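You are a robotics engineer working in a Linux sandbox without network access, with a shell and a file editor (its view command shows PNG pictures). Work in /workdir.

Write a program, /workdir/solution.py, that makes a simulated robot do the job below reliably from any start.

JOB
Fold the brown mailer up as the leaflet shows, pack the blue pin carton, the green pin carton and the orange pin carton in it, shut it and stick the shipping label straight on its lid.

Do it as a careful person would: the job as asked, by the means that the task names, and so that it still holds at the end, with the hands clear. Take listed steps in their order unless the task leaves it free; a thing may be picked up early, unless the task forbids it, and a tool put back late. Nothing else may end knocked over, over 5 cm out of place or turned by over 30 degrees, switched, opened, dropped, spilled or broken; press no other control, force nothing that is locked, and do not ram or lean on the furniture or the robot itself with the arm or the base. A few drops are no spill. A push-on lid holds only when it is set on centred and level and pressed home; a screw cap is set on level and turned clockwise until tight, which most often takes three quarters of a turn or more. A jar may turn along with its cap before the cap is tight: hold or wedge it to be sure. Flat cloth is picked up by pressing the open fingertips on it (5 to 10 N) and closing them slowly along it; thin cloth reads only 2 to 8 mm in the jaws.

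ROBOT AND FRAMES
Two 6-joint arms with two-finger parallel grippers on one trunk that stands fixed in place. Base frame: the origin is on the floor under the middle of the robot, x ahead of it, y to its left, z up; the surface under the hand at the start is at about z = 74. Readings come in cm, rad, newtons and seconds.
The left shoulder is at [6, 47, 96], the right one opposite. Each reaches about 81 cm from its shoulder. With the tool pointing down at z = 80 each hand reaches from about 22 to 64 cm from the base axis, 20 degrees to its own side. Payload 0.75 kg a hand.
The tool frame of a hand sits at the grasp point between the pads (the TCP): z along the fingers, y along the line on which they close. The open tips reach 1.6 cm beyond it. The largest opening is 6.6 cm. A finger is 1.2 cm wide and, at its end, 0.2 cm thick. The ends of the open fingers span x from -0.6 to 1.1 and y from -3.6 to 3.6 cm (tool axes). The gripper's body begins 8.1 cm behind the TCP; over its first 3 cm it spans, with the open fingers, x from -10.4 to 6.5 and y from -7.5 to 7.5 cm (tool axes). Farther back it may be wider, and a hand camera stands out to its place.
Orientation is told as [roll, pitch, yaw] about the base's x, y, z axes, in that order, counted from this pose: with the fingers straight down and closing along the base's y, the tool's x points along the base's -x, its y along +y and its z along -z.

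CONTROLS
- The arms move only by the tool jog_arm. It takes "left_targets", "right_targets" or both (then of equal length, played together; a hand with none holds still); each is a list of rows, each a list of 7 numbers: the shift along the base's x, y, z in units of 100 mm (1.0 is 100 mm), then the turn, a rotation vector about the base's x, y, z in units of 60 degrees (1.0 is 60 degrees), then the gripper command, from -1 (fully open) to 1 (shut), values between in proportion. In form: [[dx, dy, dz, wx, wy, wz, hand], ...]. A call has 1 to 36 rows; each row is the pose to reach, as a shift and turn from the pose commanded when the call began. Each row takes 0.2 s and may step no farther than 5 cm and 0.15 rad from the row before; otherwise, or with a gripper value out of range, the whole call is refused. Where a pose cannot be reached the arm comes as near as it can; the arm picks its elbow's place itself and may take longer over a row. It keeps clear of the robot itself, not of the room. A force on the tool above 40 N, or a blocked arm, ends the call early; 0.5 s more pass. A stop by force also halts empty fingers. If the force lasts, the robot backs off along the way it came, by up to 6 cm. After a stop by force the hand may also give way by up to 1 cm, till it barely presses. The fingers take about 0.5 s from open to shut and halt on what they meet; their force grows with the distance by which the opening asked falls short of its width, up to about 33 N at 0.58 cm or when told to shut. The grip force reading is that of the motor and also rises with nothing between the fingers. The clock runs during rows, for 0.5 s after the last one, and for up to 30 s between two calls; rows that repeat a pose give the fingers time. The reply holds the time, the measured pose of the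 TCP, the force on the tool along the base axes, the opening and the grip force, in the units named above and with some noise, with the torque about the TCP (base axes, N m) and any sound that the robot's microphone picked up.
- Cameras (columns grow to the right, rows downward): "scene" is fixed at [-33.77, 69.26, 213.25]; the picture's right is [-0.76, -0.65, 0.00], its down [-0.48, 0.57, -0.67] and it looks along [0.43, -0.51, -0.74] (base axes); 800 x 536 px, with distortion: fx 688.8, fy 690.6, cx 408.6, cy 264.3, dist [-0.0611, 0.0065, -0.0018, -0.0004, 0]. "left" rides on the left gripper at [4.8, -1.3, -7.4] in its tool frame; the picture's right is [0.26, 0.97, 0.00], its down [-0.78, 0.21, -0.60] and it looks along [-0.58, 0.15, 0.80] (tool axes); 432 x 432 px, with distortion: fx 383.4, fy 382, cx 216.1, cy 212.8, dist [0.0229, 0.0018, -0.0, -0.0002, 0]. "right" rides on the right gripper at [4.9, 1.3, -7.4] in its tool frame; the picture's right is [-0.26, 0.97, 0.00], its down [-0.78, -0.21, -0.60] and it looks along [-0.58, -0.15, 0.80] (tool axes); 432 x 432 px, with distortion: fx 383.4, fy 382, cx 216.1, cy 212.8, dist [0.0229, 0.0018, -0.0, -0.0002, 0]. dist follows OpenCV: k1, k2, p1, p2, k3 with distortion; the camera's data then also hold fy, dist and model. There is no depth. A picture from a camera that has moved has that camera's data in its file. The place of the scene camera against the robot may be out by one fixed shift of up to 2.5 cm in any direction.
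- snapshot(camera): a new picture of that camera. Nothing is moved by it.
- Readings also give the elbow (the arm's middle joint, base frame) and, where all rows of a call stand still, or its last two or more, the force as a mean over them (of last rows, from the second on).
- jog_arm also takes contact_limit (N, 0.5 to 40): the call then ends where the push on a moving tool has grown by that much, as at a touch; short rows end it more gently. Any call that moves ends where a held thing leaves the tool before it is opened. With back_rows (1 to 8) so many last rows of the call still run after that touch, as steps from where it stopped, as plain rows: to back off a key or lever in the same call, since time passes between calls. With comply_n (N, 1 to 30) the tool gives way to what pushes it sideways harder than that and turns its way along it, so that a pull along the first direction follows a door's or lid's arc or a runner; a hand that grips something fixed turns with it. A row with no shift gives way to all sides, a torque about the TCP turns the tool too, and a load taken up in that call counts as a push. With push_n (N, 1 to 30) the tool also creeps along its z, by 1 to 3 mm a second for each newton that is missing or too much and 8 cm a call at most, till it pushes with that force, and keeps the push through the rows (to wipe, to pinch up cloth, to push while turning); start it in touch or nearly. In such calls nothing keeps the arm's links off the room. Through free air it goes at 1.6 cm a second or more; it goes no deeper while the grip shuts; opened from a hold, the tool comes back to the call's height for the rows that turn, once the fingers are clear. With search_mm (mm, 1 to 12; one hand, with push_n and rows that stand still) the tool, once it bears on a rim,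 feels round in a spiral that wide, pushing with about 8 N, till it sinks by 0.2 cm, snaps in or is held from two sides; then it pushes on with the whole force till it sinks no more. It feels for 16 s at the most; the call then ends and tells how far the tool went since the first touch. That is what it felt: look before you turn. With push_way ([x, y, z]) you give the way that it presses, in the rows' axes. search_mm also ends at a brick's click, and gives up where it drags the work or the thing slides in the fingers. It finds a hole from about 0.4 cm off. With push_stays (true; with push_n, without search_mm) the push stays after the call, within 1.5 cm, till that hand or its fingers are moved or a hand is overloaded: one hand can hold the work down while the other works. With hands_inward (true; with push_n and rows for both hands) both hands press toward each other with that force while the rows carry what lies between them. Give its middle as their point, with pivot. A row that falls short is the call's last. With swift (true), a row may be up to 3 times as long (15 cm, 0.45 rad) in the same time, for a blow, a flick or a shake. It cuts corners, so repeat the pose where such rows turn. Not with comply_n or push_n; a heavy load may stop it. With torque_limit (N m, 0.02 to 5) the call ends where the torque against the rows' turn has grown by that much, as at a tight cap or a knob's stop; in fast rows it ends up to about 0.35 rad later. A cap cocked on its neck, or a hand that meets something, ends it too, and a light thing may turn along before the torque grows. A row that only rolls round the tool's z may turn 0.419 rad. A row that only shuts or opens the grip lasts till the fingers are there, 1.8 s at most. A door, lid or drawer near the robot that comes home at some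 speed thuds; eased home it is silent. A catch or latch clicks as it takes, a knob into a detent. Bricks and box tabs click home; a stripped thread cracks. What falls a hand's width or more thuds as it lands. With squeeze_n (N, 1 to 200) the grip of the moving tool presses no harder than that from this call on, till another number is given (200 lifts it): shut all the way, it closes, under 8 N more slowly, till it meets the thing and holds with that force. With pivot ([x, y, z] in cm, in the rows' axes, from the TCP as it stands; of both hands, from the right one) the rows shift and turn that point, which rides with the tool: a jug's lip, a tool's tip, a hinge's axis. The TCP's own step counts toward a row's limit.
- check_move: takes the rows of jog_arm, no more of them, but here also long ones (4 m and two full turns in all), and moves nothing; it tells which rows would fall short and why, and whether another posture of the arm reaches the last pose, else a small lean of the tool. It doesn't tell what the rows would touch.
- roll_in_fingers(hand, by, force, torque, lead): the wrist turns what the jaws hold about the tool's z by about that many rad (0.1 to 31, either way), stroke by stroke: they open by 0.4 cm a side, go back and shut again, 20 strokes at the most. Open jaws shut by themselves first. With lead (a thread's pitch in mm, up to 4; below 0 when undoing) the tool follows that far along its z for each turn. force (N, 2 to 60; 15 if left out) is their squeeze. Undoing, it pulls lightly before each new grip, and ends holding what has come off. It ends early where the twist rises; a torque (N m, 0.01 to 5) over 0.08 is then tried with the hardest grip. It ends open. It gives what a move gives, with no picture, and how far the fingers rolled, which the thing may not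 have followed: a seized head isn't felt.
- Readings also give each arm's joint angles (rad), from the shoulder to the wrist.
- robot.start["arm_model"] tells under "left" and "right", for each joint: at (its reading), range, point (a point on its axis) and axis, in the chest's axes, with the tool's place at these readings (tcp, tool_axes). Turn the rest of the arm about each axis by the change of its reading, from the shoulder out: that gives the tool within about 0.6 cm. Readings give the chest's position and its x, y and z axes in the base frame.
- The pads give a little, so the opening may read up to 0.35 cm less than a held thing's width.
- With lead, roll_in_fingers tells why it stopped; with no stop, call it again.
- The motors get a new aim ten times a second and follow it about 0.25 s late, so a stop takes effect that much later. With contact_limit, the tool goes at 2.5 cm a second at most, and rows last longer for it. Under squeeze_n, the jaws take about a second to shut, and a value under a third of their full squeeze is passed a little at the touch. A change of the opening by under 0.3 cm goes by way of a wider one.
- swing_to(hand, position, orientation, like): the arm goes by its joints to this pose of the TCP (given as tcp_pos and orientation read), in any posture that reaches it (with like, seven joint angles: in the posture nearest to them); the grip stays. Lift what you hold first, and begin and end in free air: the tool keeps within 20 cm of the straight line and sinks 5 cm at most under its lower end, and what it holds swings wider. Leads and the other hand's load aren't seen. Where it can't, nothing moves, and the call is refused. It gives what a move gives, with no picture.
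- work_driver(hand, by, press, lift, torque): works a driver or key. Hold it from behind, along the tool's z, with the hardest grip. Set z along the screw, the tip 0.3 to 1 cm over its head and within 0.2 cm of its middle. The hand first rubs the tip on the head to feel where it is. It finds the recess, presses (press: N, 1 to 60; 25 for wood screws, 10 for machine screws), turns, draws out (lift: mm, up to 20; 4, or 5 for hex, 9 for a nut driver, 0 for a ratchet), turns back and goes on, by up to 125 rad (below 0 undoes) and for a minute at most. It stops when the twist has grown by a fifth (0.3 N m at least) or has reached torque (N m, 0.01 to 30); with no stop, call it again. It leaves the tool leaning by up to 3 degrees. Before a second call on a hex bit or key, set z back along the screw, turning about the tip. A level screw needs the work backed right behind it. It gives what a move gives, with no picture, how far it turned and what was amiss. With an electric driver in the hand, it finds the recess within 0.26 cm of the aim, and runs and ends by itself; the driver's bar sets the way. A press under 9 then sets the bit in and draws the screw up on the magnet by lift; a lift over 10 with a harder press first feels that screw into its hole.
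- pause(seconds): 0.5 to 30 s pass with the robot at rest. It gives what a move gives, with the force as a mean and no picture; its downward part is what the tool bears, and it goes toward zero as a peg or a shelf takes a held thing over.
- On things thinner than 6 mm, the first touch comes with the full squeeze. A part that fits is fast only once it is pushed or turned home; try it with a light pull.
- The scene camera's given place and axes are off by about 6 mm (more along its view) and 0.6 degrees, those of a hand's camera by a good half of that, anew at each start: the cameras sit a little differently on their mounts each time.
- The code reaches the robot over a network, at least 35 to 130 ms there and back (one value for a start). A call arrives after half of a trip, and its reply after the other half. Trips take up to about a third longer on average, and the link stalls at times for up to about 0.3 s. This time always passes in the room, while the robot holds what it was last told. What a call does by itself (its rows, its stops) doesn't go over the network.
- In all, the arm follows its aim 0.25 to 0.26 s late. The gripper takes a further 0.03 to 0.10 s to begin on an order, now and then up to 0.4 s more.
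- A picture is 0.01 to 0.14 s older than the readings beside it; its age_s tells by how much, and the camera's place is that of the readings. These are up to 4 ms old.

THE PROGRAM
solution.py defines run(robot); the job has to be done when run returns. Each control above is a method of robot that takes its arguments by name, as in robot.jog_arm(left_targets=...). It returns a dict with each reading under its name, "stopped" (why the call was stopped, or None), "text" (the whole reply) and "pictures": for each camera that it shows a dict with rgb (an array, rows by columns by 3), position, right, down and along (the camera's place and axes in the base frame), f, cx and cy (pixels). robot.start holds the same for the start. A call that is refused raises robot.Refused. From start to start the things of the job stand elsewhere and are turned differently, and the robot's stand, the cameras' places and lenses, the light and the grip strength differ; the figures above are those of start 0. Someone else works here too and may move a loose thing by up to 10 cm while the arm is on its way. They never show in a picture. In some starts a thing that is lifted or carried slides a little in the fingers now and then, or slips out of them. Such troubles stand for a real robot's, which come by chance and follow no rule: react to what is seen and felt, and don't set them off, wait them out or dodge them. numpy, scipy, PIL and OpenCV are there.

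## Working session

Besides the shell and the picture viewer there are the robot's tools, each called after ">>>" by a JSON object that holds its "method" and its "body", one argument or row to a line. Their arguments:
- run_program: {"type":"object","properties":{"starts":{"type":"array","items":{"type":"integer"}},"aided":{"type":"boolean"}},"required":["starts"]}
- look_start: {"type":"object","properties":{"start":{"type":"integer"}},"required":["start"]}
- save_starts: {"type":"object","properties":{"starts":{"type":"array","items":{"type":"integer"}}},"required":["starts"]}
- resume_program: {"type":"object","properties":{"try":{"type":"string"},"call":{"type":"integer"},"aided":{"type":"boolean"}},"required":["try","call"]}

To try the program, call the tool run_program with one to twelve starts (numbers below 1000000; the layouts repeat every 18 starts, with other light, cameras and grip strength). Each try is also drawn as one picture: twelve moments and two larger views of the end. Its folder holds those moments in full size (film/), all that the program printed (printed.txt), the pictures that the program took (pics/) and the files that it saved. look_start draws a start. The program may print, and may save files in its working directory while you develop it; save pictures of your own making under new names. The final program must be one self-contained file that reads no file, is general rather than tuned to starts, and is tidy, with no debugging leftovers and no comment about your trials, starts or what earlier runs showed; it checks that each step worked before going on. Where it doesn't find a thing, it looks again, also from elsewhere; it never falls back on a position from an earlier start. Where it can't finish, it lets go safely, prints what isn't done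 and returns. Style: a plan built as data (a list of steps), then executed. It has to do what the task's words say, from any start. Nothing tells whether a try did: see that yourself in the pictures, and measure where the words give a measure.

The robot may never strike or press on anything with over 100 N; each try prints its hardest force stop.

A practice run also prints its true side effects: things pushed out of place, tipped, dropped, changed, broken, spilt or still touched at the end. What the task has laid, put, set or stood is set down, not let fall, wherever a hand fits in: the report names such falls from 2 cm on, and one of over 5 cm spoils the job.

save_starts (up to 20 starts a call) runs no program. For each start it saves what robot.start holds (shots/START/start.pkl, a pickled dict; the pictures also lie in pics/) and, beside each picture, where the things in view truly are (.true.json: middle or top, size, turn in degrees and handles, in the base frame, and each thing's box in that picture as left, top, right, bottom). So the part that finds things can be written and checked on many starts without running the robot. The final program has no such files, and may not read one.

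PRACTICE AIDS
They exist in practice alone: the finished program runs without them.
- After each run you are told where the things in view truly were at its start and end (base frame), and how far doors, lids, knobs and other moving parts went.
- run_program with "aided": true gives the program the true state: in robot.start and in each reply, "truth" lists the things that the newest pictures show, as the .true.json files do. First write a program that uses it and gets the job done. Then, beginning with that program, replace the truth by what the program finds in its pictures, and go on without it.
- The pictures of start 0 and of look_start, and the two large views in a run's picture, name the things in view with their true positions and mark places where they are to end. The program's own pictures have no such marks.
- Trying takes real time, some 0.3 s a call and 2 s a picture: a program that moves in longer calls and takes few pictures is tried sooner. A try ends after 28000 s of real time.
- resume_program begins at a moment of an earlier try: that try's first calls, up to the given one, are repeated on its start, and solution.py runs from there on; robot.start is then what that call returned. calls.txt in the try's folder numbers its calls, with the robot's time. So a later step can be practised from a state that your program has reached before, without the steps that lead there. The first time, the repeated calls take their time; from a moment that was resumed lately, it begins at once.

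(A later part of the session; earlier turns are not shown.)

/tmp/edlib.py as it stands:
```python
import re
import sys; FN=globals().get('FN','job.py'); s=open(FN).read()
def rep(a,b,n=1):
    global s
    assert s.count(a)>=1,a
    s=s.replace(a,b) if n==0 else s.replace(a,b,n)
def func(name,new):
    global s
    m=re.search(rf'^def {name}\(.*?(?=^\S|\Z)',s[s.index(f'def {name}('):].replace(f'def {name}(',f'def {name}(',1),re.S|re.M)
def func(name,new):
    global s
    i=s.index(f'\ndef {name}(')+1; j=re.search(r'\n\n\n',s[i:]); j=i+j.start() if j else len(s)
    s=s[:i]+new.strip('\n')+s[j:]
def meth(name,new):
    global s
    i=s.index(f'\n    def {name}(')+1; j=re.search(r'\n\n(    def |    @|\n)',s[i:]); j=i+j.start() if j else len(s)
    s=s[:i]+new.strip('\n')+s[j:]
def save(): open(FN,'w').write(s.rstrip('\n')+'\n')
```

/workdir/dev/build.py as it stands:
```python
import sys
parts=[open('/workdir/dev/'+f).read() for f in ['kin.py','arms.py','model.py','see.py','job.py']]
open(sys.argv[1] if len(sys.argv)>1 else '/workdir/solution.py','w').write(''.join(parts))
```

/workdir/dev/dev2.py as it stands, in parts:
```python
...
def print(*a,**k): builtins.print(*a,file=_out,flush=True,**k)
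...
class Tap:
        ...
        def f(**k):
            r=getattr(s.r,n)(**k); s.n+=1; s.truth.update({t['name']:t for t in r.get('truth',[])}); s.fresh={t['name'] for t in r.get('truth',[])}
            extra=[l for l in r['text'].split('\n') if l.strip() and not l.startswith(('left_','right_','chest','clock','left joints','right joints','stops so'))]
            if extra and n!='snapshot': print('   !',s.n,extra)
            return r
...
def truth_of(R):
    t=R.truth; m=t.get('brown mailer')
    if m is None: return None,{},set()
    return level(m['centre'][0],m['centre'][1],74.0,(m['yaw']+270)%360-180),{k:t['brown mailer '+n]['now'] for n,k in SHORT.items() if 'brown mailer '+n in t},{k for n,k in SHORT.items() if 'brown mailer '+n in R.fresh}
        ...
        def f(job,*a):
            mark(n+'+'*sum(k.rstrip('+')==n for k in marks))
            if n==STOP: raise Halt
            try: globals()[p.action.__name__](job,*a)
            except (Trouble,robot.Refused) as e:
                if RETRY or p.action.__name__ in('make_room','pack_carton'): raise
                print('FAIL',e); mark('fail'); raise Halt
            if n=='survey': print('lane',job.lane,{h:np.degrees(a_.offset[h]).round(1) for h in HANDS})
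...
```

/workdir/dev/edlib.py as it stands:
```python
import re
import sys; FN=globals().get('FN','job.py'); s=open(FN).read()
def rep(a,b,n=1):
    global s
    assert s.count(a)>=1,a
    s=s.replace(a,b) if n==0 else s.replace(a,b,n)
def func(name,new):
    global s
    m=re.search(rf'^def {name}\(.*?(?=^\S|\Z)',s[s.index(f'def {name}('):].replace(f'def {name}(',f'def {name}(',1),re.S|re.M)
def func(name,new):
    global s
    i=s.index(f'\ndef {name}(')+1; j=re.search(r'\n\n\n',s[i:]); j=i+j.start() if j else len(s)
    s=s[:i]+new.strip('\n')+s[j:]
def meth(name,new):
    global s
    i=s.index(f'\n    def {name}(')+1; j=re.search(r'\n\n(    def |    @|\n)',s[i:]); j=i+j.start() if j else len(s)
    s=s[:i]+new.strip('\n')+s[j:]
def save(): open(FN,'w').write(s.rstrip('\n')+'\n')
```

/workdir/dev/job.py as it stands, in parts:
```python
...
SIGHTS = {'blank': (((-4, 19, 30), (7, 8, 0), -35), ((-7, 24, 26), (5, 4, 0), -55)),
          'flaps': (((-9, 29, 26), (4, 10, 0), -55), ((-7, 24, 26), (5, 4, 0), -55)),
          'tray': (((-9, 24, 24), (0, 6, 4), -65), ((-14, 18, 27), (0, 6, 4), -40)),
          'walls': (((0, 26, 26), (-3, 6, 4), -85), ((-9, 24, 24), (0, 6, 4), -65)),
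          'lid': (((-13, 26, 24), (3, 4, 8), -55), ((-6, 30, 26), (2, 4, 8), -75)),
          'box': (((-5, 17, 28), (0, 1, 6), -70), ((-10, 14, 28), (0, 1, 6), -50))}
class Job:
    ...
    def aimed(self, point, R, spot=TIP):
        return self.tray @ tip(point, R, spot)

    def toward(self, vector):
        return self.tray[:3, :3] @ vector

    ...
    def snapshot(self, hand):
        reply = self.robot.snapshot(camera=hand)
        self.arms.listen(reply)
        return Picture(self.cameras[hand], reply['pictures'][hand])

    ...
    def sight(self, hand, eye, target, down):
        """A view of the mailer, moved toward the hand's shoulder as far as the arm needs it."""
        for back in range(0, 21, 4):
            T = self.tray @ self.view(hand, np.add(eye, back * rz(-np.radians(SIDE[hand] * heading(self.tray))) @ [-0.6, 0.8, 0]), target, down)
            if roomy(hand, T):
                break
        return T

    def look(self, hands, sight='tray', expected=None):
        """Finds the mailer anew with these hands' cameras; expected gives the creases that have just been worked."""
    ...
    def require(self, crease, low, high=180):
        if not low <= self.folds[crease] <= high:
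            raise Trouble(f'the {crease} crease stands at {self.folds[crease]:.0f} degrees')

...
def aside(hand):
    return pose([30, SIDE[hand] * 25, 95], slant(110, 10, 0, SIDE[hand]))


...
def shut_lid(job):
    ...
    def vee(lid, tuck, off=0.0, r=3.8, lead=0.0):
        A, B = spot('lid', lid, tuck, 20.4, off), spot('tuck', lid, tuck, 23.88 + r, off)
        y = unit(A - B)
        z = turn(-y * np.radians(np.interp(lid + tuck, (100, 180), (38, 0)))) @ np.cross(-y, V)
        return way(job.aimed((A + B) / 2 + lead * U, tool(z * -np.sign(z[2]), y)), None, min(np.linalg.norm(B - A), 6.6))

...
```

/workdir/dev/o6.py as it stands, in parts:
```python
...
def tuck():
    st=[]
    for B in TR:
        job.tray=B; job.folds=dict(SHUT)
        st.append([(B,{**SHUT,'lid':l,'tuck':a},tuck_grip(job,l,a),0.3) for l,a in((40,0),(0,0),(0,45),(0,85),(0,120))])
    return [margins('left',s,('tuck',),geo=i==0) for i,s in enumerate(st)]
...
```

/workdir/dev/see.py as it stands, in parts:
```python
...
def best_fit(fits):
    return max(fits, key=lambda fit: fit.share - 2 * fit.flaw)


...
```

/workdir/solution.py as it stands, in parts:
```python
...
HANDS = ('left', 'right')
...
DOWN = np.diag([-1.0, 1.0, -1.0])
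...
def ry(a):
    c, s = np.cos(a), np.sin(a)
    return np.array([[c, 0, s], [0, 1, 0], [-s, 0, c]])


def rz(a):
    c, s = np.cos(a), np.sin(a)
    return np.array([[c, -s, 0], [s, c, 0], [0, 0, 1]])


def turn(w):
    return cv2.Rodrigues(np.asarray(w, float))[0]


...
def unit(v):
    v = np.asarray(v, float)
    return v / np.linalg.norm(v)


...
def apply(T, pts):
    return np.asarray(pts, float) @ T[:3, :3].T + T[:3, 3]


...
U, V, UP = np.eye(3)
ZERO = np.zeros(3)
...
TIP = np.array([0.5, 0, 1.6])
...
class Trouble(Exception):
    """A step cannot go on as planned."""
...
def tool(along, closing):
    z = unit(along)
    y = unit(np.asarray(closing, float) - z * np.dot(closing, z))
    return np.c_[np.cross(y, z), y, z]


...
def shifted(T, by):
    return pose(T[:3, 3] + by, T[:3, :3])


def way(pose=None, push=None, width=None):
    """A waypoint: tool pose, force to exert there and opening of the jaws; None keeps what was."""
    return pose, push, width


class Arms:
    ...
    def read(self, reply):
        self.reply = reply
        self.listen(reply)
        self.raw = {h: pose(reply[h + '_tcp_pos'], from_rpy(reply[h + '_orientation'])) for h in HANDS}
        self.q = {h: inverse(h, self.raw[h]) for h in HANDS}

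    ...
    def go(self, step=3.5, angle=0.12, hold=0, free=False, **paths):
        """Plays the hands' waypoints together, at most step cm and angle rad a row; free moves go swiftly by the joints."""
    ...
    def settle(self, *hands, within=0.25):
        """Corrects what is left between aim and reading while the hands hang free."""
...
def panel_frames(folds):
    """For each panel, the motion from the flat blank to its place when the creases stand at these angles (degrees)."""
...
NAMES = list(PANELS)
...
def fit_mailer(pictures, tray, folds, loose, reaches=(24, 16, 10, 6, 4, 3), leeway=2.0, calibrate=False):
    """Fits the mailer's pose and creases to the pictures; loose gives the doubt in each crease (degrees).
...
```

>>> {"method": "resume_program", "body": {
  "try": "099_start69",
  "call": 332,
  "aided": true
}}

```text
start 69: the program ran to its end; ended at 633 s after 50 calls; force stops 0; side effects: none; picture: runs/102_start69/film.png
truly, at the start (base frame, cm): brown mailer middle [35.0, -14.2, 74.1], turned -119.0 degrees; blue pin carton middle [50.6, 16.9, 74.8], turned -21.0 degrees; brown mailer inside top [35.4, -14.4, 74.3], turned -119.0 degrees; green pin carton middle [37.8, 30.5, 74.8], turned -2.0 degrees; orange pin carton middle [42.0, 37.0, 74.8], turned -170.0 degrees; shipping label middle [37.1, -48.0, 81.5], turned -118.0 degrees; brown mailer left front ear middle [33.4, 1.7, 74.1], turned to -0.0 degrees (shut 90.0, open 0.0); brown mailer left inner wall middle [45.9, 5.4, 74.1], turned to 0.0 degrees (shut 90.0, open 0.0); brown mailer left wall top middle [44.0, 2.0, 74.1], turned to 0.0 degrees (shut 90.0, open 0.0); brown mailer left outer wall middle [42.1, -1.5, 74.1], turned to -0.0 degrees (shut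 90.0, open 0.0); brown mailer front wall middle [26.9, -9.7, 74.1], turned to -0.0 degrees (shut 90.0, open 0.0); brown mailer right front ear middle [20.7, -21.1, 74.1], turned to -0.0 degrees (shut 90.0, open 0.0); brown mailer right outer wall middle [27.9, -26.8, 74.1], turned to -0.0 degrees (shut 90.0, open 0.0); brown mailer back wall middle [43.1, -18.7, 74.1], turned to -0.0 degrees (shut 90.0, open 0.0); brown mailer left back ear middle [49.4, -7.3, 74.1], turned to 0.0 degrees (shut 90.0, open 0.0); brown mailer right wall top middle [26.0, -30.3, 74.1], turned to 0.0 degrees (shut 90.0, open 0.0)
truly, at the end (base frame, cm): brown mailer middle [47.7, -1.2, 74.1], turned -115.0 degrees; blue pin carton middle [46.4, -0.9, 76.7], turned -115.0 degrees; green pin carton middle [46.3, -1.0, 78.3], turned -115.0 degrees; orange pin carton middle [45.9, -0.8, 75.1], turned 64.0 degrees; shipping label middle [37.1, -48.0, 81.5], turned -118.0 degrees; brown mailer right wall top middle [43.3, -10.8, 81.5], turned to 81.1 degrees (shut 90.0, open 0.0); brown mailer right lid wing middle [43.5, -9.6, 82.5], turned to 97.6 degrees (shut 90.0, open 0.0); brown mailer right front ear middle [40.0, -9.2, 78.0], turned to 89.9 degrees (shut 90.0, open 0.0); brown mailer right outer wall middle [43.1, -11.1, 77.8], turned to 89.7 degrees (shut 90.0, open 0.0); brown mailer right inner wall middle [43.4, -10.4, 78.0], turned to 98.3 degrees (shut 90.0, open 0.0); brown mailer tuck flap middle [42.4, 1.2, 89.9], turned to 0.3 degrees (shut 90.0, open 0.0); brown mailer left front ear middle [48.9, 9.8, 78.0], turned to 89.9 degrees (shut 90.0, open 0.0); brown mailer left lid wing middle [51.3, 7.4, 82.5], turned to 97.5 degrees (shut 90.0, open 0.0); brown mailer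 left wall top middle [52.1, 8.3, 81.5], turned to 81.0 degrees (shut 90.0, open 0.0); brown mailer front wall middle [42.2, 1.3, 77.7], turned to 82.8 degrees (shut 90.0, open 0.0); label feeder middle [39.4, -49.3, 77.7], turned -118.0 degrees
truly, parts that move: brown mailer left front ear turns from 90 (shut) to 0 (open) degrees: -0 at the start, -0 to 154.8 on the way, 89.9 at the end; brown mailer left inner wall turns from 90 (shut) to 0 (open) degrees: 0 at the start, -0.1 to 137.6 on the way, 98.3 at the end; brown mailer left wall top turns from 90 (shut) to 0 (open) degrees: 0 at the start, -3.5 to 89.5 on the way, 81 at the end; brown mailer left outer wall turns from 90 (shut) to 0 (open) degrees: -0 at the start, -2.5 to 90.4 on the way, 89.7 at the end; brown mailer front wall turns from 90 (shut) to 0 (open) degrees: -0 at the start, -0.4 to 102.4 on the way, 82.8 at the end; brown mailer right front ear turns from 90 (shut) to 0 (open) degrees: -0 at the start, -0 to 157.2 on the way, 89.9 at the end; brown mailer right outer wall turns from 90 (shut) to 0 (open) degrees: -0 at the start, -1.5 to 90.4 on the way, 89.7 at the end; brown mailer back wall turns from 90 (shut) to 0 (open) degrees: -0 at the start, -0 to 158.4 on the way, 90.2 at the end
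```

```bash
cd /workdir; cp dev/solution_v7.py solution.py; cat $(ls -d runs/1*_start69 | tail -1)/out.txt | cut -c1-200
```

```text
== shut_lid call 332 t 550.6
 .[333] shut_lid:827 l: e[-0.6 -0.   0.1] F[-4.  2.  0.] w6.57 r: e[-0.1 -0.   0.2] F[2. 4. 0.] w6.57 | [38.1  1.9] y-2 t0 front~83 back~89 lid=25 tuck=54 Lo~90 Lt=81 Li=98 Lfe~90 Lbe~90 Lw=98 Ro=90 R
 .[334] shut_lid:828 l: e[-1.1 -0.9  0.4] F[-5.  5.  3.] w3.79 | [38.2  1.9] y-2 t0 front=83 back=91 lid=52 tuck=100 Lo=90 Lt=81 Li=98 Lfe=90 Lbe~90 Lw=98 Ro~90 Rt~81 Ri~98 Rfe~90 Rbe~90 Rw=98
TUCK 46 seen -0.1 true 0.12 (51.9, 100.1) [(47, 88, np.float64(0.75), np.float32(0.015), np.int64(122)), (47, 100, np.float64(0.82), np.float32(0.008), np.int64(133)), (48, 118, np.float64(0.74), np.f
 .[336] shut_lid:830 l: e[-1.  -1.   0.8] F[-4.  3.  6.] w3.91 | [40.7  1.6] y-6 t0 front=83 back=91 lid=64 tuck=87 Lo=90 Lt=81 Li=98 Lfe=90 Lbe~90 Lw=98 Ro~90 Rt~81 Ri~98 Rfe~90 Rbe~90 Rw=98
TUCK 63 seen -1.33 true -1.14 (64.3, 87.2) [(64, 84, np.float64(0.88), np.float32(0.006), np.int64(212)), (64, 85, np.float64(0.9), np.float32(0.006), np.int64(244)), (64, 118, np.float64(0.85), np.fl
 .[338] shut_lid:832 l: e[-0.1 -0.3  0.3] F[-4.  3.  1.] w6.59 | [40.7  1.6] y-6 t0 front=83 back=91 lid=45 tuck=55 Lo=90 Lt=81 Li=98 Lfe=90 Lbe~90 Lw=98 Ro~90 Rt~81 Ri~98 Rfe~90 Rbe~90 Rw=98
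shut lid: the tuck flap has missed the tray
 .[339] recover:974 l: e[-0.1 -0.1  0.1] F[-1.  2.  0.] w6.59 r: e[-0.1 -0.1 -0. ] F[ 1.  1. -1.] w6.57 | [40.7  1.6] y-6 t0 front=83 back=91 lid=45 tuck=55 Lo=90 Lt=81 Li=98 Lfe=90 Lbe~90 Lw=98 Ro~90
 .[340] recover:975 l: e[-0.5 -0.5  0. ] F[-0.  0. -2.] w6.59 r: e[-0.3  0.1  0.1] F[ 0. -0. -2.] w6.57 | [40.7  1.6] y-6 t0 front=83 back~91 lid=34 tuck=55 Lo=90 Lt=81 Li=98 Lfe=90 Lbe=90 Lw=98 Ro~90
LOOK 0 [343] lr ok=True flaw=0.032 m=513 sh=0.93 e[0.37 0.07] y-0.2 Lfe=90-13 Lt=81-7 Lw=98-5 Rfe=90-13 Rt=81-9
== shut_lid+ call 343 t 566.3
 .[344] shut_lid:827 l: e[-0.5 -0.1  0.4] F[-5.  2. -1.] w6.59 r: e[-0.2  0.1  0.3] F[-1. -3. -0.] w6.57 | [40.7  1.6] y-6 t0 front~83 back~91 lid=34 tuck=55 Lo~90 Lt=81 Li=98 Lfe=90 Lbe~90 Lw=98 Ro=9
 .[345] shut_lid:828 l: e[-0.9 -0.8  0.2] F[-2.  3.  4.] w3.84 | [41.6  1.3] y-9 t0 front=83 back=90 lid=56 tuck=88 Lo=90 Lt=81 Li=98 Lfe=90 Lbe~90 Lw=98 Ro~90 Rt~81 Ri~98 Rfe~90 Rbe~90 Rw=98
TUCK 46 seen -0.22 true -1.06 (56.2, 87.6) [(47, 91, np.float64(0.78), np.float32(0.041), np.int64(161)), (47, 94, np.float64(0.78), np.float32(0.042), np.int64(162)), (47, 118, np.float64(0.74), np.f
 .[347] shut_lid:830 l: e[-0.6 -0.8  0.6] F[-3.  2.  6.] w3.93 | [43.6  0.7] y-13 t0 front=83 back=90 lid=69 tuck=81 Lo=90 Lt=81 Li=98 Lfe=90 Lbe~90 Lw=98 Ro~90 Rt~81 Ri~98 Rfe~90 Rbe~90 Rw=98
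TUCK 63 seen -1.72 true -1.54 (68.9, 81.4) [(69, 79, np.float64(0.88), np.float32(0.027), np.int64(206)), (68, 97, np.float64(0.71), np.float32(0.04), np.int64(188)), (68, 117, np.float64(0.7), np.flo
 .[349] shut_lid:832 l: e[-0.1 -0.2  0.3] F[-4.  4.  1.] w6.59 | [43.6  0.7] y-13 t0 front=83 back=91 lid=48 tuck=55 Lo=90 Lt=81 Li=98 Lfe=90 Lbe~90 Lw=98 Ro~90 Rt~81 Ri~98 Rfe~90 Rbe~90 Rw=98
shut lid: the tuck flap has missed the tray
 .[350] recover:974 l: e[-0.  -0.1  0. ] F[ 0.  1. -0.] w6.59 r: e[-0.  -0.1 -0. ] F[1. 1. 0.] w6.57 | [43.6  0.7] y-13 t0 front=83 back=91 lid=48 tuck=55 Lo=90 Lt=81 Li=98 Lfe=90 Lbe~90 Lw=98 Ro~90 R
 .[351] recover:975 l: e[-0.3 -0.5 -0.2] F[ 0.  1. -1.] w6.59 r: e[-0.2  0.   0.1] F[ 1.  0. -2.] w6.57 | [43.6  0.7] y-13 t0 front=83 back~91 lid=38 tuck=55 Lo=90 Lt=81 Li=98 Lfe=90 Lbe=90 Lw=98 Ro~9
LOOK 1 [354] lr ok=True flaw=0.038 m=505 sh=0.92 e[0.35 0.06] y-0.1 Lfe=90-12 Lt=81-7 Lw=98-5 Rbe=90-6 Rfe=90-13 Rt=81-9
== shut_lid++ call 354 t 582.4
 .[355] shut_lid:827 l: e[-0.2 -0.2  0.2] F[-6.  3. -1.] w6.59 r: e[-0.  -0.   0.2] F[-2. -3.  0.] w6.57 | [43.6  0.7] y-13 t0 front~83 back~91 lid=38 tuck=55 Lo=90 Lt=81 Li=98 Lfe=90 Lbe~90 Lw=98 Ro~
 .[356] shut_lid:828 l: e[-0.9 -0.6 -0. ] F[ 1. -2.  2.] w3.84 | [44.4  0.4] y-16 t0 front=83 back=90 lid=57 tuck=90 Lo=90 Lt=81 Li=98 Lfe=90 Lbe~90 Lw=98 Ro~90 Rt~81 Ri~98 Rfe~90 Rbe~90 Rw=98
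TUCK 46 seen -0.26 true -0.79 (57.2, 90.1) [(47, 91, np.float64(0.79), np.float32(0.084), np.int64(180)), (47, 96, np.float64(0.79), np.float32(0.086), np.int64(181)), (48, 117, np.float64(0.76), np.f
 .[358] shut_lid:830 l: e[-0.6 -0.6  0.4] F[-1. -0.  4.] w3.91 | [46.5 -0.5] y-21 t0 front=83 back=90 lid=70 tuck=79 Lo=90 Lt=81 Li=98 Lfe=90 Lbe~90 Lw=98 Ro~90 Rt~81 Ri~98 Rfe~90 Rbe~90 Rw=98
TUCK 63 seen -1.82 true -1.67 (70.5, 79.2) [(70, 77, np.float64(0.87), np.float32(0.071), np.int64(200)), (70, 102, np.float64(0.62), np.float32(0.081), np.int64(166)), (70, 117, np.float64(0.61), np.
 .[360] shut_lid:832 l: e[-0.1 -0.2  0.3] F[-6.  5.  1.] w6.57 | [46.5 -0.5] y-21 t0 front=83 back=90 lid=49 tuck=55 Lo=90 Lt=81 Li=98 Lfe=90 Lbe~90 Lw=98 Ro~90 Rt~81 Ri~98 Rfe~90 Rbe~90 Rw=98
shut lid: the tuck flap has missed the tray
 .[361] recover:974 l: e[-0.2 -0.2  0.1] F[-1.  1. -1.] w6.57 r: e[-0.  -0.1 -0. ] F[-1. -2. -2.] w6.57 | [46.5 -0.5] y-21 t0 front=83 back=90 lid=49 tuck=55 Lo=90 Lt=81 Li=98 Lfe=90 Lbe~90 Lw=98 Ro~9
 .[362] recover:975 l: e[-0.5 -0.4  0.4] F[-8.  5. -3.] w6.57 r: e[-0.1 -0.1  0.1] F[-1.  0. -2.] w6.57 | [46.5 -0.5] y-21 t0 front=83 back~90 lid=40 tuck=55 Lo=90 Lt=81 Li=98 Lfe=90 Lbe=90 Lw=98 Ro~9
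LOOK 2 [365] lr ok=True flaw=0.049 m=474 sh=0.91 e[0.34 0.09] y0.5 Lfe=90-12 Lt=81-7 Lw=98-6 Rbe=90-6 Rfe=90-14 Rt=81-9
== shut_lid+++ call 365 t 598.0
 .[366] shut_lid:827 l: e[-0.5 -0.3 -0. ] F[-7.  5. -1.] w6.57 r: e[0.  0.  0.1] F[-2. -3.  0.] w6.57 | [46.5 -0.5] y-21 t0 front~83 back~90 lid=40 tuck=55 Lo=90 Lt=81 Li=98 Lfe=90 Lbe~90 Lw=98 Ro~90 
 .[367] shut_lid:828 l: e[-0.7 -0.6  0.1] F[ 2. -3.  2.] w3.85 | [47.5 -1.1] y-25 t0 front=83 back=90 lid=59 tuck=87 Lo=90 Lt=81 Li=98 Lfe=90 Lbe~90 Lw=98 Ro~90 Rt~81 Ri~98 Rfe~90 Rbe~90 Rw=98
TUCK 46 seen None true -1.05 (58.9, 86.8) [(48, 91, np.float64(0.8), np.float32(0.115), np.int64(164)), (47, 96, np.float64(0.79), np.float32(0.117), np.int64(161)), (48, 118, np.float64(0.76), np.flo
 .[369] shut_lid:830 l: e[-0.7 -0.6  0.4] F[ 0. -3.  1.] w3.98 | [47.6 -1.2] y-25 t0 front=83 back=90 lid=72 tuck=76 Lo=90 Lt=81 Li=98 Lfe=90 Lbe~90 Lw=98 Ro~90 Rt~81 Ri~98 Rfe~90 Rbe~90 Rw=98
TUCK 63 seen None true -1.84 (72.3, 76.4) [(72, 75, np.float64(0.86), np.float32(0.104), np.int64(177)), (72, 100, np.float64(0.66), np.float32(0.163), np.int64(167)), (72, 114, np.float64(0.65), np.f
 .[371] shut_lid:834 l: e[-0.4 -0.4  0.5] F[-2.  2.  2.] w3.78 | [47.7 -1.2] y-25 t0 front=83 back=91 lid=72 tuck=55 Lo=90 Lt=81 Li=98 Lfe=90 Lbe~90 Lw=98 Ro~90 Rt~81 Ri~98 Rfe~90 Rbe~90 Rw=98
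 .[372] shut_lid:837 l: e[-0.3 -0.5  0.3] F[-1.  1. 18.] w0.97 | [47.7 -1.2] y-25 t0 front=83 back=90 lid=92 tuck=-24 Lo=90 Lt=81 Li=98 Lfe=90 Lbe=90 Lw=98 Ro~90 Rt~81 Ri~98 Rfe~90 Rbe~90 Rw~98
 .[373] shut_lid:838 l: e[-0.2 -0.3 -0.1] F[ 2. -1. -2.] w1.06 | [47.7 -1.2] y-25 t0 front=83 back=90 lid=61 tuck=-3 Lo=90 Lt=81 Li=98 Lfe=90 Lbe~90 Lw=98 Ro~90 Rt~81 Ri~98 Rfe~90 Rbe~90 Rw=98
LOOK 3 [376] lr ok=False flaw=0.146 m=274 sh=0.76 e[0.31 0.25] y0.4 Lfe=90-13 Lt=81-7 Lw=98-6 Rfe=90-13 Rt=81-9 Rw=98-4 tuck=0+52
LOOK 4 [379] lrlr ok=False flaw=0.180 m=530 sh=0.75 e[0.31 0.24] y0.4 Lfe=90-10 Lt=81-8 Lw=98-7 Rfe=90-12 Rt=81-10 Rw=98-5 tuck=0+51
LOOK 5 [379] lrlr ok=False flaw=0.180 m=530 sh=0.75 e[0.31 0.24] y0.4 Lfe=90-10 Lt=81-8 Lw=98-7 Rfe=90-12 Rt=81-10 Rw=98-5 tuck=0+51
shut lid: the mailer does not look as it should
GAVE UP
== fail call 379 t 624.4
 .[380] recover:974 l: e[-0.1 -0.  -0.1] F[ 4. -3.  1.] w6.59 r: e[-0.  0.  0.] F[2. 2. 1.] w6.57 | [47.7 -1.2] y-25 t0 front~83 back~90 lid=54 Lo~90 Lt=81 Li~98 Lfe=90 Lbe~90 Lw=98 Ro=90 Rt=81 Ri=98 
 .[381] recover:975 l: e[-0.  -0.4  0.3] F[-4.  4. -2.] w6.59 r: e[-0.   0.   0.3] F[-4. -5. -3.] w6.57 | [47.7 -1.2] y-25 t0 front~83 back~90 lid=54 Lo~90 Lt=81 Li=98 Lfe=90 Lbe~90 Lw=98 Ro~90 Rt=81 
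 .[382] stand_clear:984 l: e[ 0.  -0.7  0.1] F[ 3. -2.  1.] w6.59 r: e[-0.2  0.1  0.4] F[ 3.  2. -0.] w6.57 | [47.7 -1.2] y-25 t0 front~83 back~90 lid~54 Lo~90 Lt=81 Li~98 Lfe=90 Lbe~90 Lw=98 Ro=90 Rt
```

```bash
cd /workdir; for d in runs/095_* runs/094_* runs/100_*; do [ -f $d/out.txt ] && grep " shut_lid:" $d/out.txt | head -4 | python3 -c "
import sys,re
o='$d'[5:]
for l in sys.stdin:
    e=re.search(r'l: e\[(.*?)\]',l).group(1).split(); p=re.search(r'\| \[ *(\S+)',l); a=re.search(r'lid.(\S+) tuck.(\S+)',l)
    o+=' | %5s %5s x%s %s'%(e[0],e[2],p and p.group(1),a and '/'.join(a.groups()))
print(o)"; done
```

```text
095_start42 |  -0.1   0.1 x39. 23/55 |   -1.   0.2 x39. 51/105 |  -0.6   0.4 x39. 65/109 |   0.1   0.6 x39. 70/100
095_start43 |  -0.2  -0.1 x38.5 19/56 |   -1.   0.2 x38.6 52/105 |  -0.6   0.4 x38.6 64/108 |  -0.1   0.6 x38.6 69/100
095_start44 |   0.1   0.2 x38. 16/58 |  -0.5   0.7 x38. 46/112 |  -0.4   0.6 x38. 62/115 |   0.4   1.1 x38. 65/101
095_start45 |   -0.   0.1 x38.6 23/55 |  -0.6   0.2 x38.6 47/110 |  -0.3   0.3 x38.6 60/114 |   0.3   0.7 x38.6 64/101
095_start46 |   0.1  -0.2 x38.9 18/58 |  -0.8   0.1 x38.9 50/114 |  -0.2   0.1 x39.4 66/112 |   0.3   0.4 x39.5 70/100
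095_start47 |   0.2   0.3 x38.7 21/56 |  -0.6   0.5 x38.7 47/110 |  -0.4   0.5 x38.7 63/114 |   0.4   0.9 x38.7 67/101
095_start48 |   0.2   -0. x39. 24/56 |  -0.5   0.4 x39.1 47/108 |  -0.5   0.3 x39.1 62/107 |   0.1   0.5 x39.1 67/101
095_start54 |  -0.1  -0.2 x38.2 23/55 |  -0.7   0.3 x38.2 47/110 |  -0.5   0.3 x38.2 64/115 |    0.   0.3 x38.2 70/100
095_start55 |  -0.1   0.1 x38.4 18/56 |  -0.6   0.5 x38.4 47/109 |  -0.4   0.5 x38.4 62/113 |   0.2   0.9 x38.4 64/101
095_start56 |   0.1   0.5 x39.7 17/56 |  -0.2   0.9 x39.7 42/116 |  -0.4   0.7 x39.7 58/114 |   0.2   1.1 x39.7 64/101
095_start58 |   0.3   0.1 x38.9 20/58 |  -0.5   0.6 x38.9 44/112 |  -0.3   0.6 x39. 60/113 |   0.4   0.9 x39. 65/101
095_start59 |   0.1   0.2 x38.5 16/58 |  -0.4   0.7 x38.5 45/113 |  -0.3   0.6 x38.5 59/114 |   0.2    1. x38.5 65/101
094_start19
100_start69 |   -0.   0.1 x38.4 23/55 |  -0.7   0.4 x38.4 46/111 |  -0.5   0.4 x38.4 63/114 |   0.3   0.7 x38.4 66/101
```

```bash
cd /workdir/dev; cat > /tmp/e6.py <<'E'
FN='job.py'
exec(open('edlib.py').read())
func('tuck_clearance','''def held_tuck(job, lid):
    """The angles of the lid and the tuck flap in the left hand, as the right hand sees them; those hoped for if they are not plain."""
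    picture, loose = job.snapshot('right'), {name: 10 if name in ('lid', 'tuck') else 2 for name in NAMES}
    guesses = [{**job.folds, 'lid': lid + 4 * lag, 'tuck': 116 - 14 * lag} for lag in range(3)]
    fit = best_fit([fit_mailer([picture], job.tray, folds, loose) for folds in guesses])
    folds = fit.folds if fit.share > 0.55 and fit.flaw < 0.15 else guesses[0]
    return folds['lid'], folds['tuck']
''')
func('shut_lid','''def shut_lid(job):
    """With one fingertip on the lid and one on the tuck flap, steers the flap in behind the front wall and presses the lid home."""
    arms = job.arms
    now = job.folds['lid']

    def spot(name, lid, tuck, u, off):
        return apply(panel_frames({**job.folds, 'lid': lid, 'tuck': tuck})[name], [u, 3.0, -off])

    def vee(lid, tuck, off=0.0, r=3.8, force=0.0, tighter=0.0):
        A, B = spot('lid', lid, tuck, 20.4, off), spot('tuck', lid, tuck, 23.88 + r, off)
        y = unit(A - B)
        z = turn(-y * np.radians(np.interp(lid + tuck, (100, 180), (38, 0)))) @ np.cross(-y, V)
        return way(job.aimed((A + B) / 2, tool(z * -np.sign(z[2]), y)), job.toward(force * U), min(np.linalg.norm(B - A) - tighter, 6.6))

    def on_lid(lid, off=0.0, force=0.0):
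        return way(job.aimed(spot('lid', lid, 0, 22.3, off), ry(-np.radians(12)) @ rz(np.pi / 2) @ DOWN, TIP + [0, 0.5, 0]), -force * UP, 1.0)
    if now < 72:
        arms.go(free=True, left=way(shifted(vee(now, 64, 0.8)[0], [0, 4, 6]), ZERO, 6.6), right=job.sight('right', *SIGHTS['lid'][0]))
        arms.go(step=1.5, left=vee(now, 64, 0.8))
        arms.settle('left', within=0.35)
        arms.go(step=1.5, hold=1, left=[vee(36, 70), vee(38, 90, force=1.5), vee(40, 122, force=3)])
        tighter = np.clip(0.045 * (115 - held_tuck(job, 40)[1]), 0, 0.9)
        arms.go(step=1, left=[vee(lid, tuck, force=2, tighter=tighter) for lid, tuck in ((41, 122), (52, 122), (63, 120))])
        if sum(held_tuck(job, 61)) < 158:
            arms.go(step=1.5, left=[vee(50, 110), vee(42, 90), vee(32, 64, 0.8)])
            raise Trouble('the tuck flap has missed the tray')
        arms.go(step=1, left=[vee(68, 105, r=2.0), vee(73, 98, 0.2, 0.2)])
    else:
        arms.go(free=True, left=on_lid(78, 6), right=aside('right'))
    arms.go(step=0.6, hold=2, left=[on_lid(78), on_lid(90, force=5), on_lid(92, force=16)])
    arms.go(step=1, left=[on_lid(90), on_lid(90, 7)])
    job.look(HANDS, 'box', {'lid': 90, 'tuck': 90})
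    job.require('lid', 85)
''')
save()
E
python3 /tmp/e6.py
cat > extra_tuck.py <<'E'

_tc=held_tuck
def held_tuck(job,lid):
    FITS.clear(); c=_tc(job,lid); B,f,fresh=truth_of(job.robot)
    print('TUCK',lid,'seen %.0f/%.0f'%c,'true',(f.get('lid'),f.get('tuck')),' '.join('%.0f/%.0f:%.2f,%.3f'%(x.folds['lid'],x.folds['tuck'],x.share,x.flaw) for x in FITS)); return c
E
python3 mk2.py retry + extra_tuck.py % bring_label @ 900_fake:shut_lid; python3 -c "import ast;ast.parse(open('/workdir/solution.py').read())"; grep -c "def shut_lid" job.py
```

```text
try 900_fake call 332 t 550.6
1
```

>>> {"method": "resume_program", "body": {
  "try": "099_start69",
  "call": 332,
  "aided": true
}}

```text
start 69: the program ran to its end; ended at 577 s after 15 calls; force stops 0; side effects: none; picture: runs/103_start69/film.png
truly, at the start (base frame, cm): brown mailer middle [35.0, -14.2, 74.1], turned -119.0 degrees; blue pin carton middle [50.6, 16.9, 74.8], turned -21.0 degrees; brown mailer inside top [35.4, -14.4, 74.3], turned -119.0 degrees; green pin carton middle [37.8, 30.5, 74.8], turned -2.0 degrees; orange pin carton middle [42.0, 37.0, 74.8], turned -170.0 degrees; shipping label middle [37.1, -48.0, 81.5], turned -118.0 degrees; brown mailer left front ear middle [33.4, 1.7, 74.1], turned to -0.0 degrees (shut 90.0, open 0.0); brown mailer left inner wall middle [45.9, 5.4, 74.1], turned to 0.0 degrees (shut 90.0, open 0.0); brown mailer left wall top middle [44.0, 2.0, 74.1], turned to 0.0 degrees (shut 90.0, open 0.0); brown mailer left outer wall middle [42.1, -1.5, 74.1], turned to -0.0 degrees (shut 90.0, open 0.0); brown mailer front wall middle [26.9, -9.7, 74.1], turned to -0.0 degrees (shut 90.0, open 0.0); brown mailer right front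 ear middle [20.7, -21.1, 74.1], turned to -0.0 degrees (shut 90.0, open 0.0); brown mailer right outer wall middle [27.9, -26.8, 74.1], turned to -0.0 degrees (shut 90.0, open 0.0); brown mailer back wall middle [43.1, -18.7, 74.1], turned to -0.0 degrees (shut 90.0, open 0.0); brown mailer left back ear middle [49.4, -7.3, 74.1], turned to 0.0 degrees (shut 90.0, open 0.0); brown mailer right wall top middle [26.0, -30.3, 74.1], turned to 0.0 degrees (shut 90.0, open 0.0)
truly, at the end (base frame, cm): brown mailer middle [38.8, 2.0, 74.1], turned -94.0 degrees; shipping label middle [37.1, -48.0, 81.5], turned -118.0 degrees; brown mailer right wall top middle [38.2, -8.5, 81.5], turned to 81.2 degrees (shut 90.0, open 0.0); brown mailer left wall top middle [39.5, 12.5, 81.5], turned to 81.1 degrees (shut 90.0, open 0.0); brown mailer right front ear middle [34.6, -8.3, 77.9], turned to 89.9 degrees (shut 90.0, open 0.0); brown mailer right lid wing middle [38.4, -7.3, 78.5], turned to 97.8 degrees (shut 90.0, open 0.0); brown mailer left front ear middle [35.9, 12.7, 77.9], turned to 89.9 degrees (shut 90.0, open 0.0); brown mailer right inner wall middle [38.2, -8.1, 78.0], turned to 98.2 degrees (shut 90.0, open 0.0); brown mailer left lid wing middle [39.6, 11.3, 78.5], turned to 97.7 degrees (shut 90.0, open 0.0); brown mailer right outer wall middle [38.1, -8.8, 77.8], turned to 89.7 degrees (shut 90.0, open 0.0); brown mailer left inner wall middle [39.4, 12.1, 78.0], turned to 98.3 degrees (shut 90.0, open 0.0); brown mailer left outer wall middle [39.5, 12.8, 77.8], turned to 89.7 degrees (shut 90.0, open 0.0); brown mailer lid middle [38.8, 2.0, 81.2], turned to 91.4 degrees (shut 90.0, open 0.0); brown mailer front wall middle [32.7, 2.4, 77.7], turned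 to 82.9 degrees (shut 90.0, open 0.0); brown mailer tuck flap middle [33.4, 2.3, 77.7], turned to 88.1 degrees (shut 90.0, open 0.0); brown mailer back wall middle [44.4, 1.6, 77.8], turned to 91.0 degrees (shut 90.0, open 0.0)
truly, parts that move: brown mailer left front ear turns from 90 (shut) to 0 (open) degrees: -0 at the start, -0 to 89.9 on the way, 89.9 at the end; brown mailer left inner wall turns from 90 (shut) to 0 (open) degrees: 0 at the start, 0 to 98.3 on the way, 98.3 at the end; brown mailer left wall top turns from 90 (shut) to 0 (open) degrees: 0 at the start, 0 to 81.1 on the way, 81.1 at the end; brown mailer left outer wall turns from 90 (shut) to 0 (open) degrees: -0 at the start, -0 to 89.7 on the way, 89.7 at the end; brown mailer front wall turns from 90 (shut) to 0 (open) degrees: -0 at the start, -0 to 82.9 on the way, 82.9 at the end; brown mailer right front ear turns from 90 (shut) to 0 (open) degrees: -0 at the start, -0 to 89.9 on the way, 89.9 at the end; brown mailer right outer wall turns from 90 (shut) to 0 (open) degrees: -0 at the start, -0 to 89.7 on the way, 89.7 at the end; brown mailer back wall turns from 90 (shut) to 0 (open) degrees: -0 at the start, -0 to 91 on the way, 91 at the end
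```

```bash
cd /workdir; cp dev/solution_v7.py solution.py; cat $(ls -d runs/1*_start69 | tail -1)/out.txt | sed 's/ Lo[=~].*//' | cut -c1-200
```

```text
== shut_lid call 332 t 550.6
 .[333] shut_lid:822 l: e[-0.6 -0.1  0.1] F[-4.  2.  0.] w6.57 r: e[0.  0.  0.3] F[ 2.  3. -0.] w6.57 | [38.1  1.9] y-2 t0 front~83 back~89 lid=25 tuck=54
 .[334] shut_lid:823 l: e[-0.6 -0.4  0.4] F[-4.  3.  0.] w6.57 | [38.1  1.9] y-2 t0 front=83 back=91 lid=25 tuck=54
 .[336] shut_lid:825 l: e[ 0.1 -0.5  0.5] F[-5.  3.  2.] w3.75 | [38.9  1.9] y-4 t0 front=83 back=91 lid=43 tuck=109
TUCK 40 seen 44/107 true (41.6, 107.2) 44/107:0.93,0.007 44/106:0.92,0.007 44/87:0.88,0.024
   ! 338 ['stopped in row 2 (left hand): the held thing left the tool; the commanded pose is now the measured one']
   ! 339 ['stopped in row 2 (left hand): the held thing left the tool; the commanded pose is now the measured one']
 .[340] shut_lid:827 l: e[ 0.2 -0.6  0.5] F[-4. -1.  5.] w3.58 | [38.9  1.9] y-4 t0 front=83 back=91 lid=64 tuck=110
TUCK 61 seen 63/114 true (64.1, 110.2) 63/114:0.90,0.007 64/105:0.89,0.006 64/85:0.82,0.013
 .[342] shut_lid:831 l: e[ 0.8 -0.1  0.6] F[-2.  2.  3.] w3.79 | [38.9  1.9] y-4 t0 front=83 back=91 lid=68 tuck=100
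 .[343] shut_lid:834 l: e[0.4 0.2 0.1] F[-2.  3. 21.] w0.92 | [38.8  2. ] y-4 t0 front=83 back=91 lid=91 tuck=88
 .[344] shut_lid:835 l: e[ 0.5  0.1 -0.3] F[ 0.  0. -2.] w0.97 | [38.8  2. ] y-4 t0 front=83 back=91 lid=91 tuck=88
LOOK 0 [347] lr ok=True flaw=0.002 m=376 sh=0.87 e[0.36 0.15] y0.8 Lfe=90-13 Lt=81-9 Rfe=90-14 Rt=81-10
== bring_label call 347 t 576.5
```

```bash
cd /workdir/dev; cat > /tmp/e7.py <<'E'
FN='job.py'
exec(open('edlib.py').read())
rep("r=3.8, force=0.0, tighter=0.0):","r=3.8, tighter=0.0):")
rep("y)), job.toward(force * U), min(","y)), None, min(")
rep("left=[vee(36, 70), vee(38, 90, force=1.5), vee(40, 122, force=3)])","left=[vee(35, 70), vee(37, 90), vee(39, 122)])")
rep("0.045 * (115 - held_tuck(job, 40)[1])","0.06 * (112 - held_tuck(job, 40)[1])")
rep("vee(lid, tuck, force=2, tighter=tighter) for lid, tuck in ((41, 122),","vee(lid, tuck, tighter=tighter) for lid, tuck in ((40, 122),")
save()
E
python3 /tmp/e7.py
cat extra_tuck.py > extra_t2.py; cat >> extra_t2.py <<'E'
_h2=held_tuck; _sl=shut_lid; DX=[-0.6,0,0.5,0]
def held_tuck(job,lid):
    c=_h2(job,lid); return (0,0) if lid>50 and job.attempt<3 else c
def shut_lid(job):
    job.tray=shifted(job.tray,[DX[job.attempt],0,0]); _sl(job)
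E
python3 mk2.py retry + extra_t2.py % bring_label @ 900_fake:shut_lid; python3 -c "import ast;ast.parse(open('/workdir/solution.py').read())"
```

```text
try 900_fake call 332 t 550.6
```

>>> {"method": "resume_program", "body": {
  "try": "099_start69",
  "call": 332,
  "aided": true
}}

```text
start 69: the program ran to its end; ended at 602 s after 35 calls; force stops 0; side effects: none; picture: runs/104_start69/film.png
truly, at the start (base frame, cm): brown mailer middle [35.0, -14.2, 74.1], turned -119.0 degrees; blue pin carton middle [50.6, 16.9, 74.8], turned -21.0 degrees; brown mailer inside top [35.4, -14.4, 74.3], turned -119.0 degrees; green pin carton middle [37.8, 30.5, 74.8], turned -2.0 degrees; orange pin carton middle [42.0, 37.0, 74.8], turned -170.0 degrees; shipping label middle [37.1, -48.0, 81.5], turned -118.0 degrees; brown mailer left front ear middle [33.4, 1.7, 74.1], turned to -0.0 degrees (shut 90.0, open 0.0); brown mailer left inner wall middle [45.9, 5.4, 74.1], turned to 0.0 degrees (shut 90.0, open 0.0); brown mailer left wall top middle [44.0, 2.0, 74.1], turned to 0.0 degrees (shut 90.0, open 0.0); brown mailer left outer wall middle [42.1, -1.5, 74.1], turned to -0.0 degrees (shut 90.0, open 0.0); brown mailer front wall middle [26.9, -9.7, 74.1], turned to -0.0 degrees (shut 90.0, open 0.0); brown mailer right front ear middle [20.7, -21.1, 74.1], turned to -0.0 degrees (shut 90.0, open 0.0); brown mailer right outer wall middle [27.9, -26.8, 74.1], turned to -0.0 degrees (shut 90.0, open 0.0); brown mailer back wall middle [43.1, -18.7, 74.1], turned to -0.0 degrees (shut 90.0, open 0.0); brown mailer left back ear middle [49.4, -7.3, 74.1], turned to 0.0 degrees (shut 90.0, open 0.0); brown mailer right wall top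 middle [26.0, -30.3, 74.1], turned to 0.0 degrees (shut 90.0, open 0.0)
truly, at the end (base frame, cm): shipping label middle [37.1, -48.0, 81.5], turned -118.0 degrees; brown mailer left wall top middle [39.5, 12.3, 81.5], turned to 81.1 degrees (shut 90.0, open 0.0); brown mailer right wall top middle [38.1, -8.7, 81.5], turned to 81.2 degrees (shut 90.0, open 0.0); brown mailer left lid wing middle [39.6, 11.1, 78.5], turned to 97.7 degrees (shut 90.0, open 0.0); brown mailer left front ear middle [35.9, 12.5, 77.9], turned to 89.9 degrees (shut 90.0, open 0.0); brown mailer right lid wing middle [38.4, -7.6, 78.5], turned to 97.8 degrees (shut 90.0, open 0.0); brown mailer right front ear middle [34.5, -8.5, 77.9], turned to 89.9 degrees (shut 90.0, open 0.0); brown mailer left inner wall middle [39.4, 11.9, 78.0], turned to 98.3 degrees (shut 90.0, open 0.0); brown mailer left outer wall middle [39.5, 12.6, 77.8], turned to 89.7 degrees (shut 90.0, open 0.0); brown mailer right inner wall middle [38.1, -8.3, 78.0], turned to 98.2 degrees (shut 90.0, open 0.0); brown mailer right outer wall middle [38.1, -9.1, 77.8], turned to 89.7 degrees (shut 90.0, open 0.0); brown mailer lid middle [38.8, 1.8, 81.2], turned to 91.5 degrees (shut 90.0, open 0.0); brown mailer tuck flap middle [33.4, 2.1, 77.7], turned to 88.0 degrees (shut 90.0, open 0.0); brown mailer front wall middle [32.7, 2.2, 77.7], turned to 82.8 degrees (shut 90.0, open 0.0); brown mailer back wall middle [44.4, 1.4, 77.8], turned to 91.0 degrees (shut 90.0, open 0.0); label feeder middle [39.4, -49.3, 77.7], turned -118.0 degrees
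truly, parts that move: brown mailer left front ear turns from 90 (shut) to 0 (open) degrees: -0 at the start, -0 to 89.9 on the way, 89.9 at the end; brown mailer left inner wall turns from 90 (shut) to 0 (open) degrees: 0 at the start, 0 to 98.3 on the way, 98.3 at the end; brown mailer left wall top turns from 90 (shut) to 0 (open) degrees: 0 at the start, 0 to 81.1 on the way, 81.1 at the end; brown mailer left outer wall turns from 90 (shut) to 0 (open) degrees: -0 at the start, -0 to 89.7 on the way, 89.7 at the end; brown mailer front wall turns from 90 (shut) to 0 (open) degrees: -0 at the start, -0 to 82.9 on the way, 82.8 at the end; brown mailer right front ear turns from 90 (shut) to 0 (open) degrees: -0 at the start, -0 to 89.9 on the way, 89.9 at the end; brown mailer right outer wall turns from 90 (shut) to 0 (open) degrees: -0 at the start, -0 to 89.7 on the way, 89.7 at the end; brown mailer back wall turns from 90 (shut) to 0 (open) degrees: -0 at the start, -0 to 91 on the way, 91 at the end
```

```bash
cd /workdir; cp dev/solution_v7.py solution.py; cat $(ls -d runs/1*_start69 | tail -1)/out.txt | grep -v recover | sed 's/ Lo[=~].*//; s/ r: e.*|/ |/' | cut -c1-150
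```

```text
== shut_lid call 332 t 550.6
 .[333] shut_lid:822 l: e[-0.6 -0.   0.2] F[-4.  2.  0.] w6.57 | [38.1  1.9] y-2 t0 front~83 back~89 lid=25 tuck=54
 .[334] shut_lid:823 l: e[-0.5 -0.3  0.4] F[-4.  3.  0.] w6.57 | [38.1  1.9] y-2 t0 front=83 back=91 lid=27 tuck=54
 .[336] shut_lid:825 l: e[-0.7 -0.7  0.2] F[-6.  6.  3.] w3.85 | [38.5  1.8] y-3 t0 front=83 back=91 lid=50 tuck=92
TUCK 40 seen 48/82 true (49.8, 92.5) 48/118:0.81,0.033 47/92:0.87,0.006 48/82:0.89,0.010
 .[338] shut_lid:827 l: e[-0.4 -0.8  0.5] F[-0.  0.  3.] w2.98 | [38.8  1.8] y-4 t0 front=83 back=91 lid=68 tuck=100
TUCK 61 seen 68/98 true (68.0, 100.2) 68/112:0.90,0.008 68/98:0.92,0.006 68/86:0.86,0.007
 .[340] shut_lid:829 l: e[ 0.1 -0.2 -0.1] F[-4.  2.  1.] w6.38 | [38.8  1.8] y-4 t0 front=83 back=91 lid=60 tuck=101
shut lid: the tuck flap has missed the tray
LOOK 0 [345] lr ok=True flaw=0.078 m=372 sh=0.83 e[0.46 0.07] y0.6 Lfe=90-12 Lt=81-8 Lw=98-6 Rfe=90-13 Rt=81-9 Rw=98-5 tuck=101-39
== shut_lid+ call 345 t 567.1
 .[346] shut_lid:822 l: e[-0.6 -0.2  0.4] F[-2.  2. -0.] w6.38 | [38.8  1.8] y-4 t0 front=83 back~91 lid=60 tuck=101
 .[347] shut_lid:823 l: e[-0.4 -0.4  0.2] F[-3.  2.  0.] w6.38 | [38.8  1.8] y-4 t0 front=83 back=91 lid=60 tuck=101
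 .[349] shut_lid:825 l: e[-0.1 -0.4  0.2] F[-2.  3.  2.] w3.84 | [38.8  1.8] y-4 t0 front=83 back=91 lid=60 tuck=101
TUCK 40 seen 48/101 true (60.1, 100.6) 47/105:0.77,0.024 48/101:0.78,0.024 47/85:0.72,0.040
 .[351] shut_lid:827 l: e[-0.  -0.4  0.5] F[ 1. -0.  4.] w3.23 | [38.8  1.8] y-4 t0 front=83 back=91 lid=81 tuck=95
TUCK 61 seen 81/89 true (81.0, 95.4) 81/114:0.91,0.011 81/102:0.91,0.011 81/89:0.91,0.011
 .[353] shut_lid:829 l: e[ 0.1  0.  -0. ] F[-4.  2.  0.] w6.59 | [38.8  1.8] y-4 t0 front=83 back=91 lid=85 tuck=93
shut lid: the tuck flap has missed the tray
LOOK 1 [358] lr ok=False flaw=0.160 m=241 sh=0.71 e[0.35 0.06] y0.9 Lfe=90-13 Lt=81-8 lid=85-37 Rfe=90-13 Rt=81-9
LOOK 2 [361] lrlr ok=True flaw=0.089 m=688 sh=0.80 e[0.22 0.1 ] y0.6 Lfe=90-13 Lt=81-7 Lw=98-8 Rfe=90-13 Rt=81-8 Rw=98-7
== shut_lid++ call 361 t 586.4
 .[362] shut_lid:833 l: e[-0.6 -0.4  0.2] F[-3.  5. -2.] w1.02 | [38.8  1.8] y-4 t0 front=83 back=91 lid=85 tuck=93
 .[363] shut_lid:834 l: e[-0.5 -0.3  0.1] F[ 0.  0. 22.] w0.97 | [38.8  1.8] y-4 t0 front=83 back=91 lid=92 tuck=88
 .[364] shut_lid:835 l: e[-0.4 -0.3 -0.3] F[ 0.  0. -3.] w1.02 | [38.8  1.8] y-4 t0 front=83 back=91 lid=92 tuck=88
LOOK 3 [367] lr ok=True flaw=0.002 m=382 sh=0.87 e[0.28 0.11] y0.7 Lfe=90-14 Lt=81-7 Lw=98-8 Rfe=90-14 Rt=81-10 Rw=98-7
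== bring_label call 367 t 601.8
```

```bash
cd /workdir; python3 dev/build.py; python3 -c "import solution"; diff dev/solution_v7.py solution.py; cp solution.py dev/solution_v8.py
```

```text
630a631,634
> def best_fit(fits):
>     return max(fits, key=lambda fit: fit.share - 2 * fit.flaw)
> 
> 
808c812
<         fit = max(fits, key=lambda f: f.share - 2 * f.flaw)
---
>         fit = best_fit(fits)
1520a1525,1533
> def held_tuck(job, lid):
>     """The angles of the lid and the tuck flap in the left hand, as the right hand sees them; those hoped for if they are not plain."""
>     picture, loose = job.snapshot('right'), {name: 10 if name in ('lid', 'tuck') else 2 for name in NAMES}
>     guesses = [{**job.folds, 'lid': lid + 4 * lag, 'tuck': 116 - 14 * lag} for lag in range(3)]
>     fit = best_fit([fit_mailer([picture], job.tray, folds, loose) for folds in guesses])
>     folds = fit.folds if fit.share > 0.55 and fit.flaw < 0.15 else guesses[0]
>     return folds['lid'], folds['tuck']
> 
> 
1529c1542
<     def vee(lid, tuck, off=0.0, r=3.8):
---
>     def vee(lid, tuck, off=0.0, r=3.8, tighter=0.0):
1533c1546
<         return way(job.aimed((A + B) / 2, tool(z * -np.sign(z[2]), y)), None, min(np.linalg.norm(B - A), 6.6))
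---
>         return way(job.aimed((A + B) / 2, tool(z * -np.sign(z[2]), y)), None, min(np.linalg.norm(B - A) - tighter, 6.6))
1538,1540c1551,1559
<         arms.go(free=True, left=way(shifted(vee(now, 64, 0.8)[0], [0, 4, 6]), ZERO, 6.6), right=aside('right'))
<         arms.go(step=1.5, left=[vee(now, 64, 0.8), vee(38, 70), vee(42, 90), vee(46, 122)])
<         arms.go(step=1, left=[vee(55, 122), vee(63, 120)])
---
>         arms.go(free=True, left=way(shifted(vee(now, 64, 0.8)[0], [0, 4, 6]), ZERO, 6.6), right=job.sight('right', *SIGHTS['lid'][0]))
>         arms.go(step=1.5, left=vee(now, 64, 0.8))
>         arms.settle('left', within=0.35)
>         arms.go(step=1.5, hold=1, left=[vee(35, 70), vee(37, 90), vee(39, 122)])
>         tighter = np.clip(0.06 * (112 - held_tuck(job, 40)[1]), 0, 0.9)
>         arms.go(step=1, left=[vee(lid, tuck, tighter=tighter) for lid, tuck in ((40, 122), (52, 122), (63, 120))])
>         if sum(held_tuck(job, 61)) < 158:
>             arms.go(step=1.5, left=[vee(50, 110), vee(42, 90), vee(32, 64, 0.8)])
>             raise Trouble('the tuck flap has missed the tray')
```

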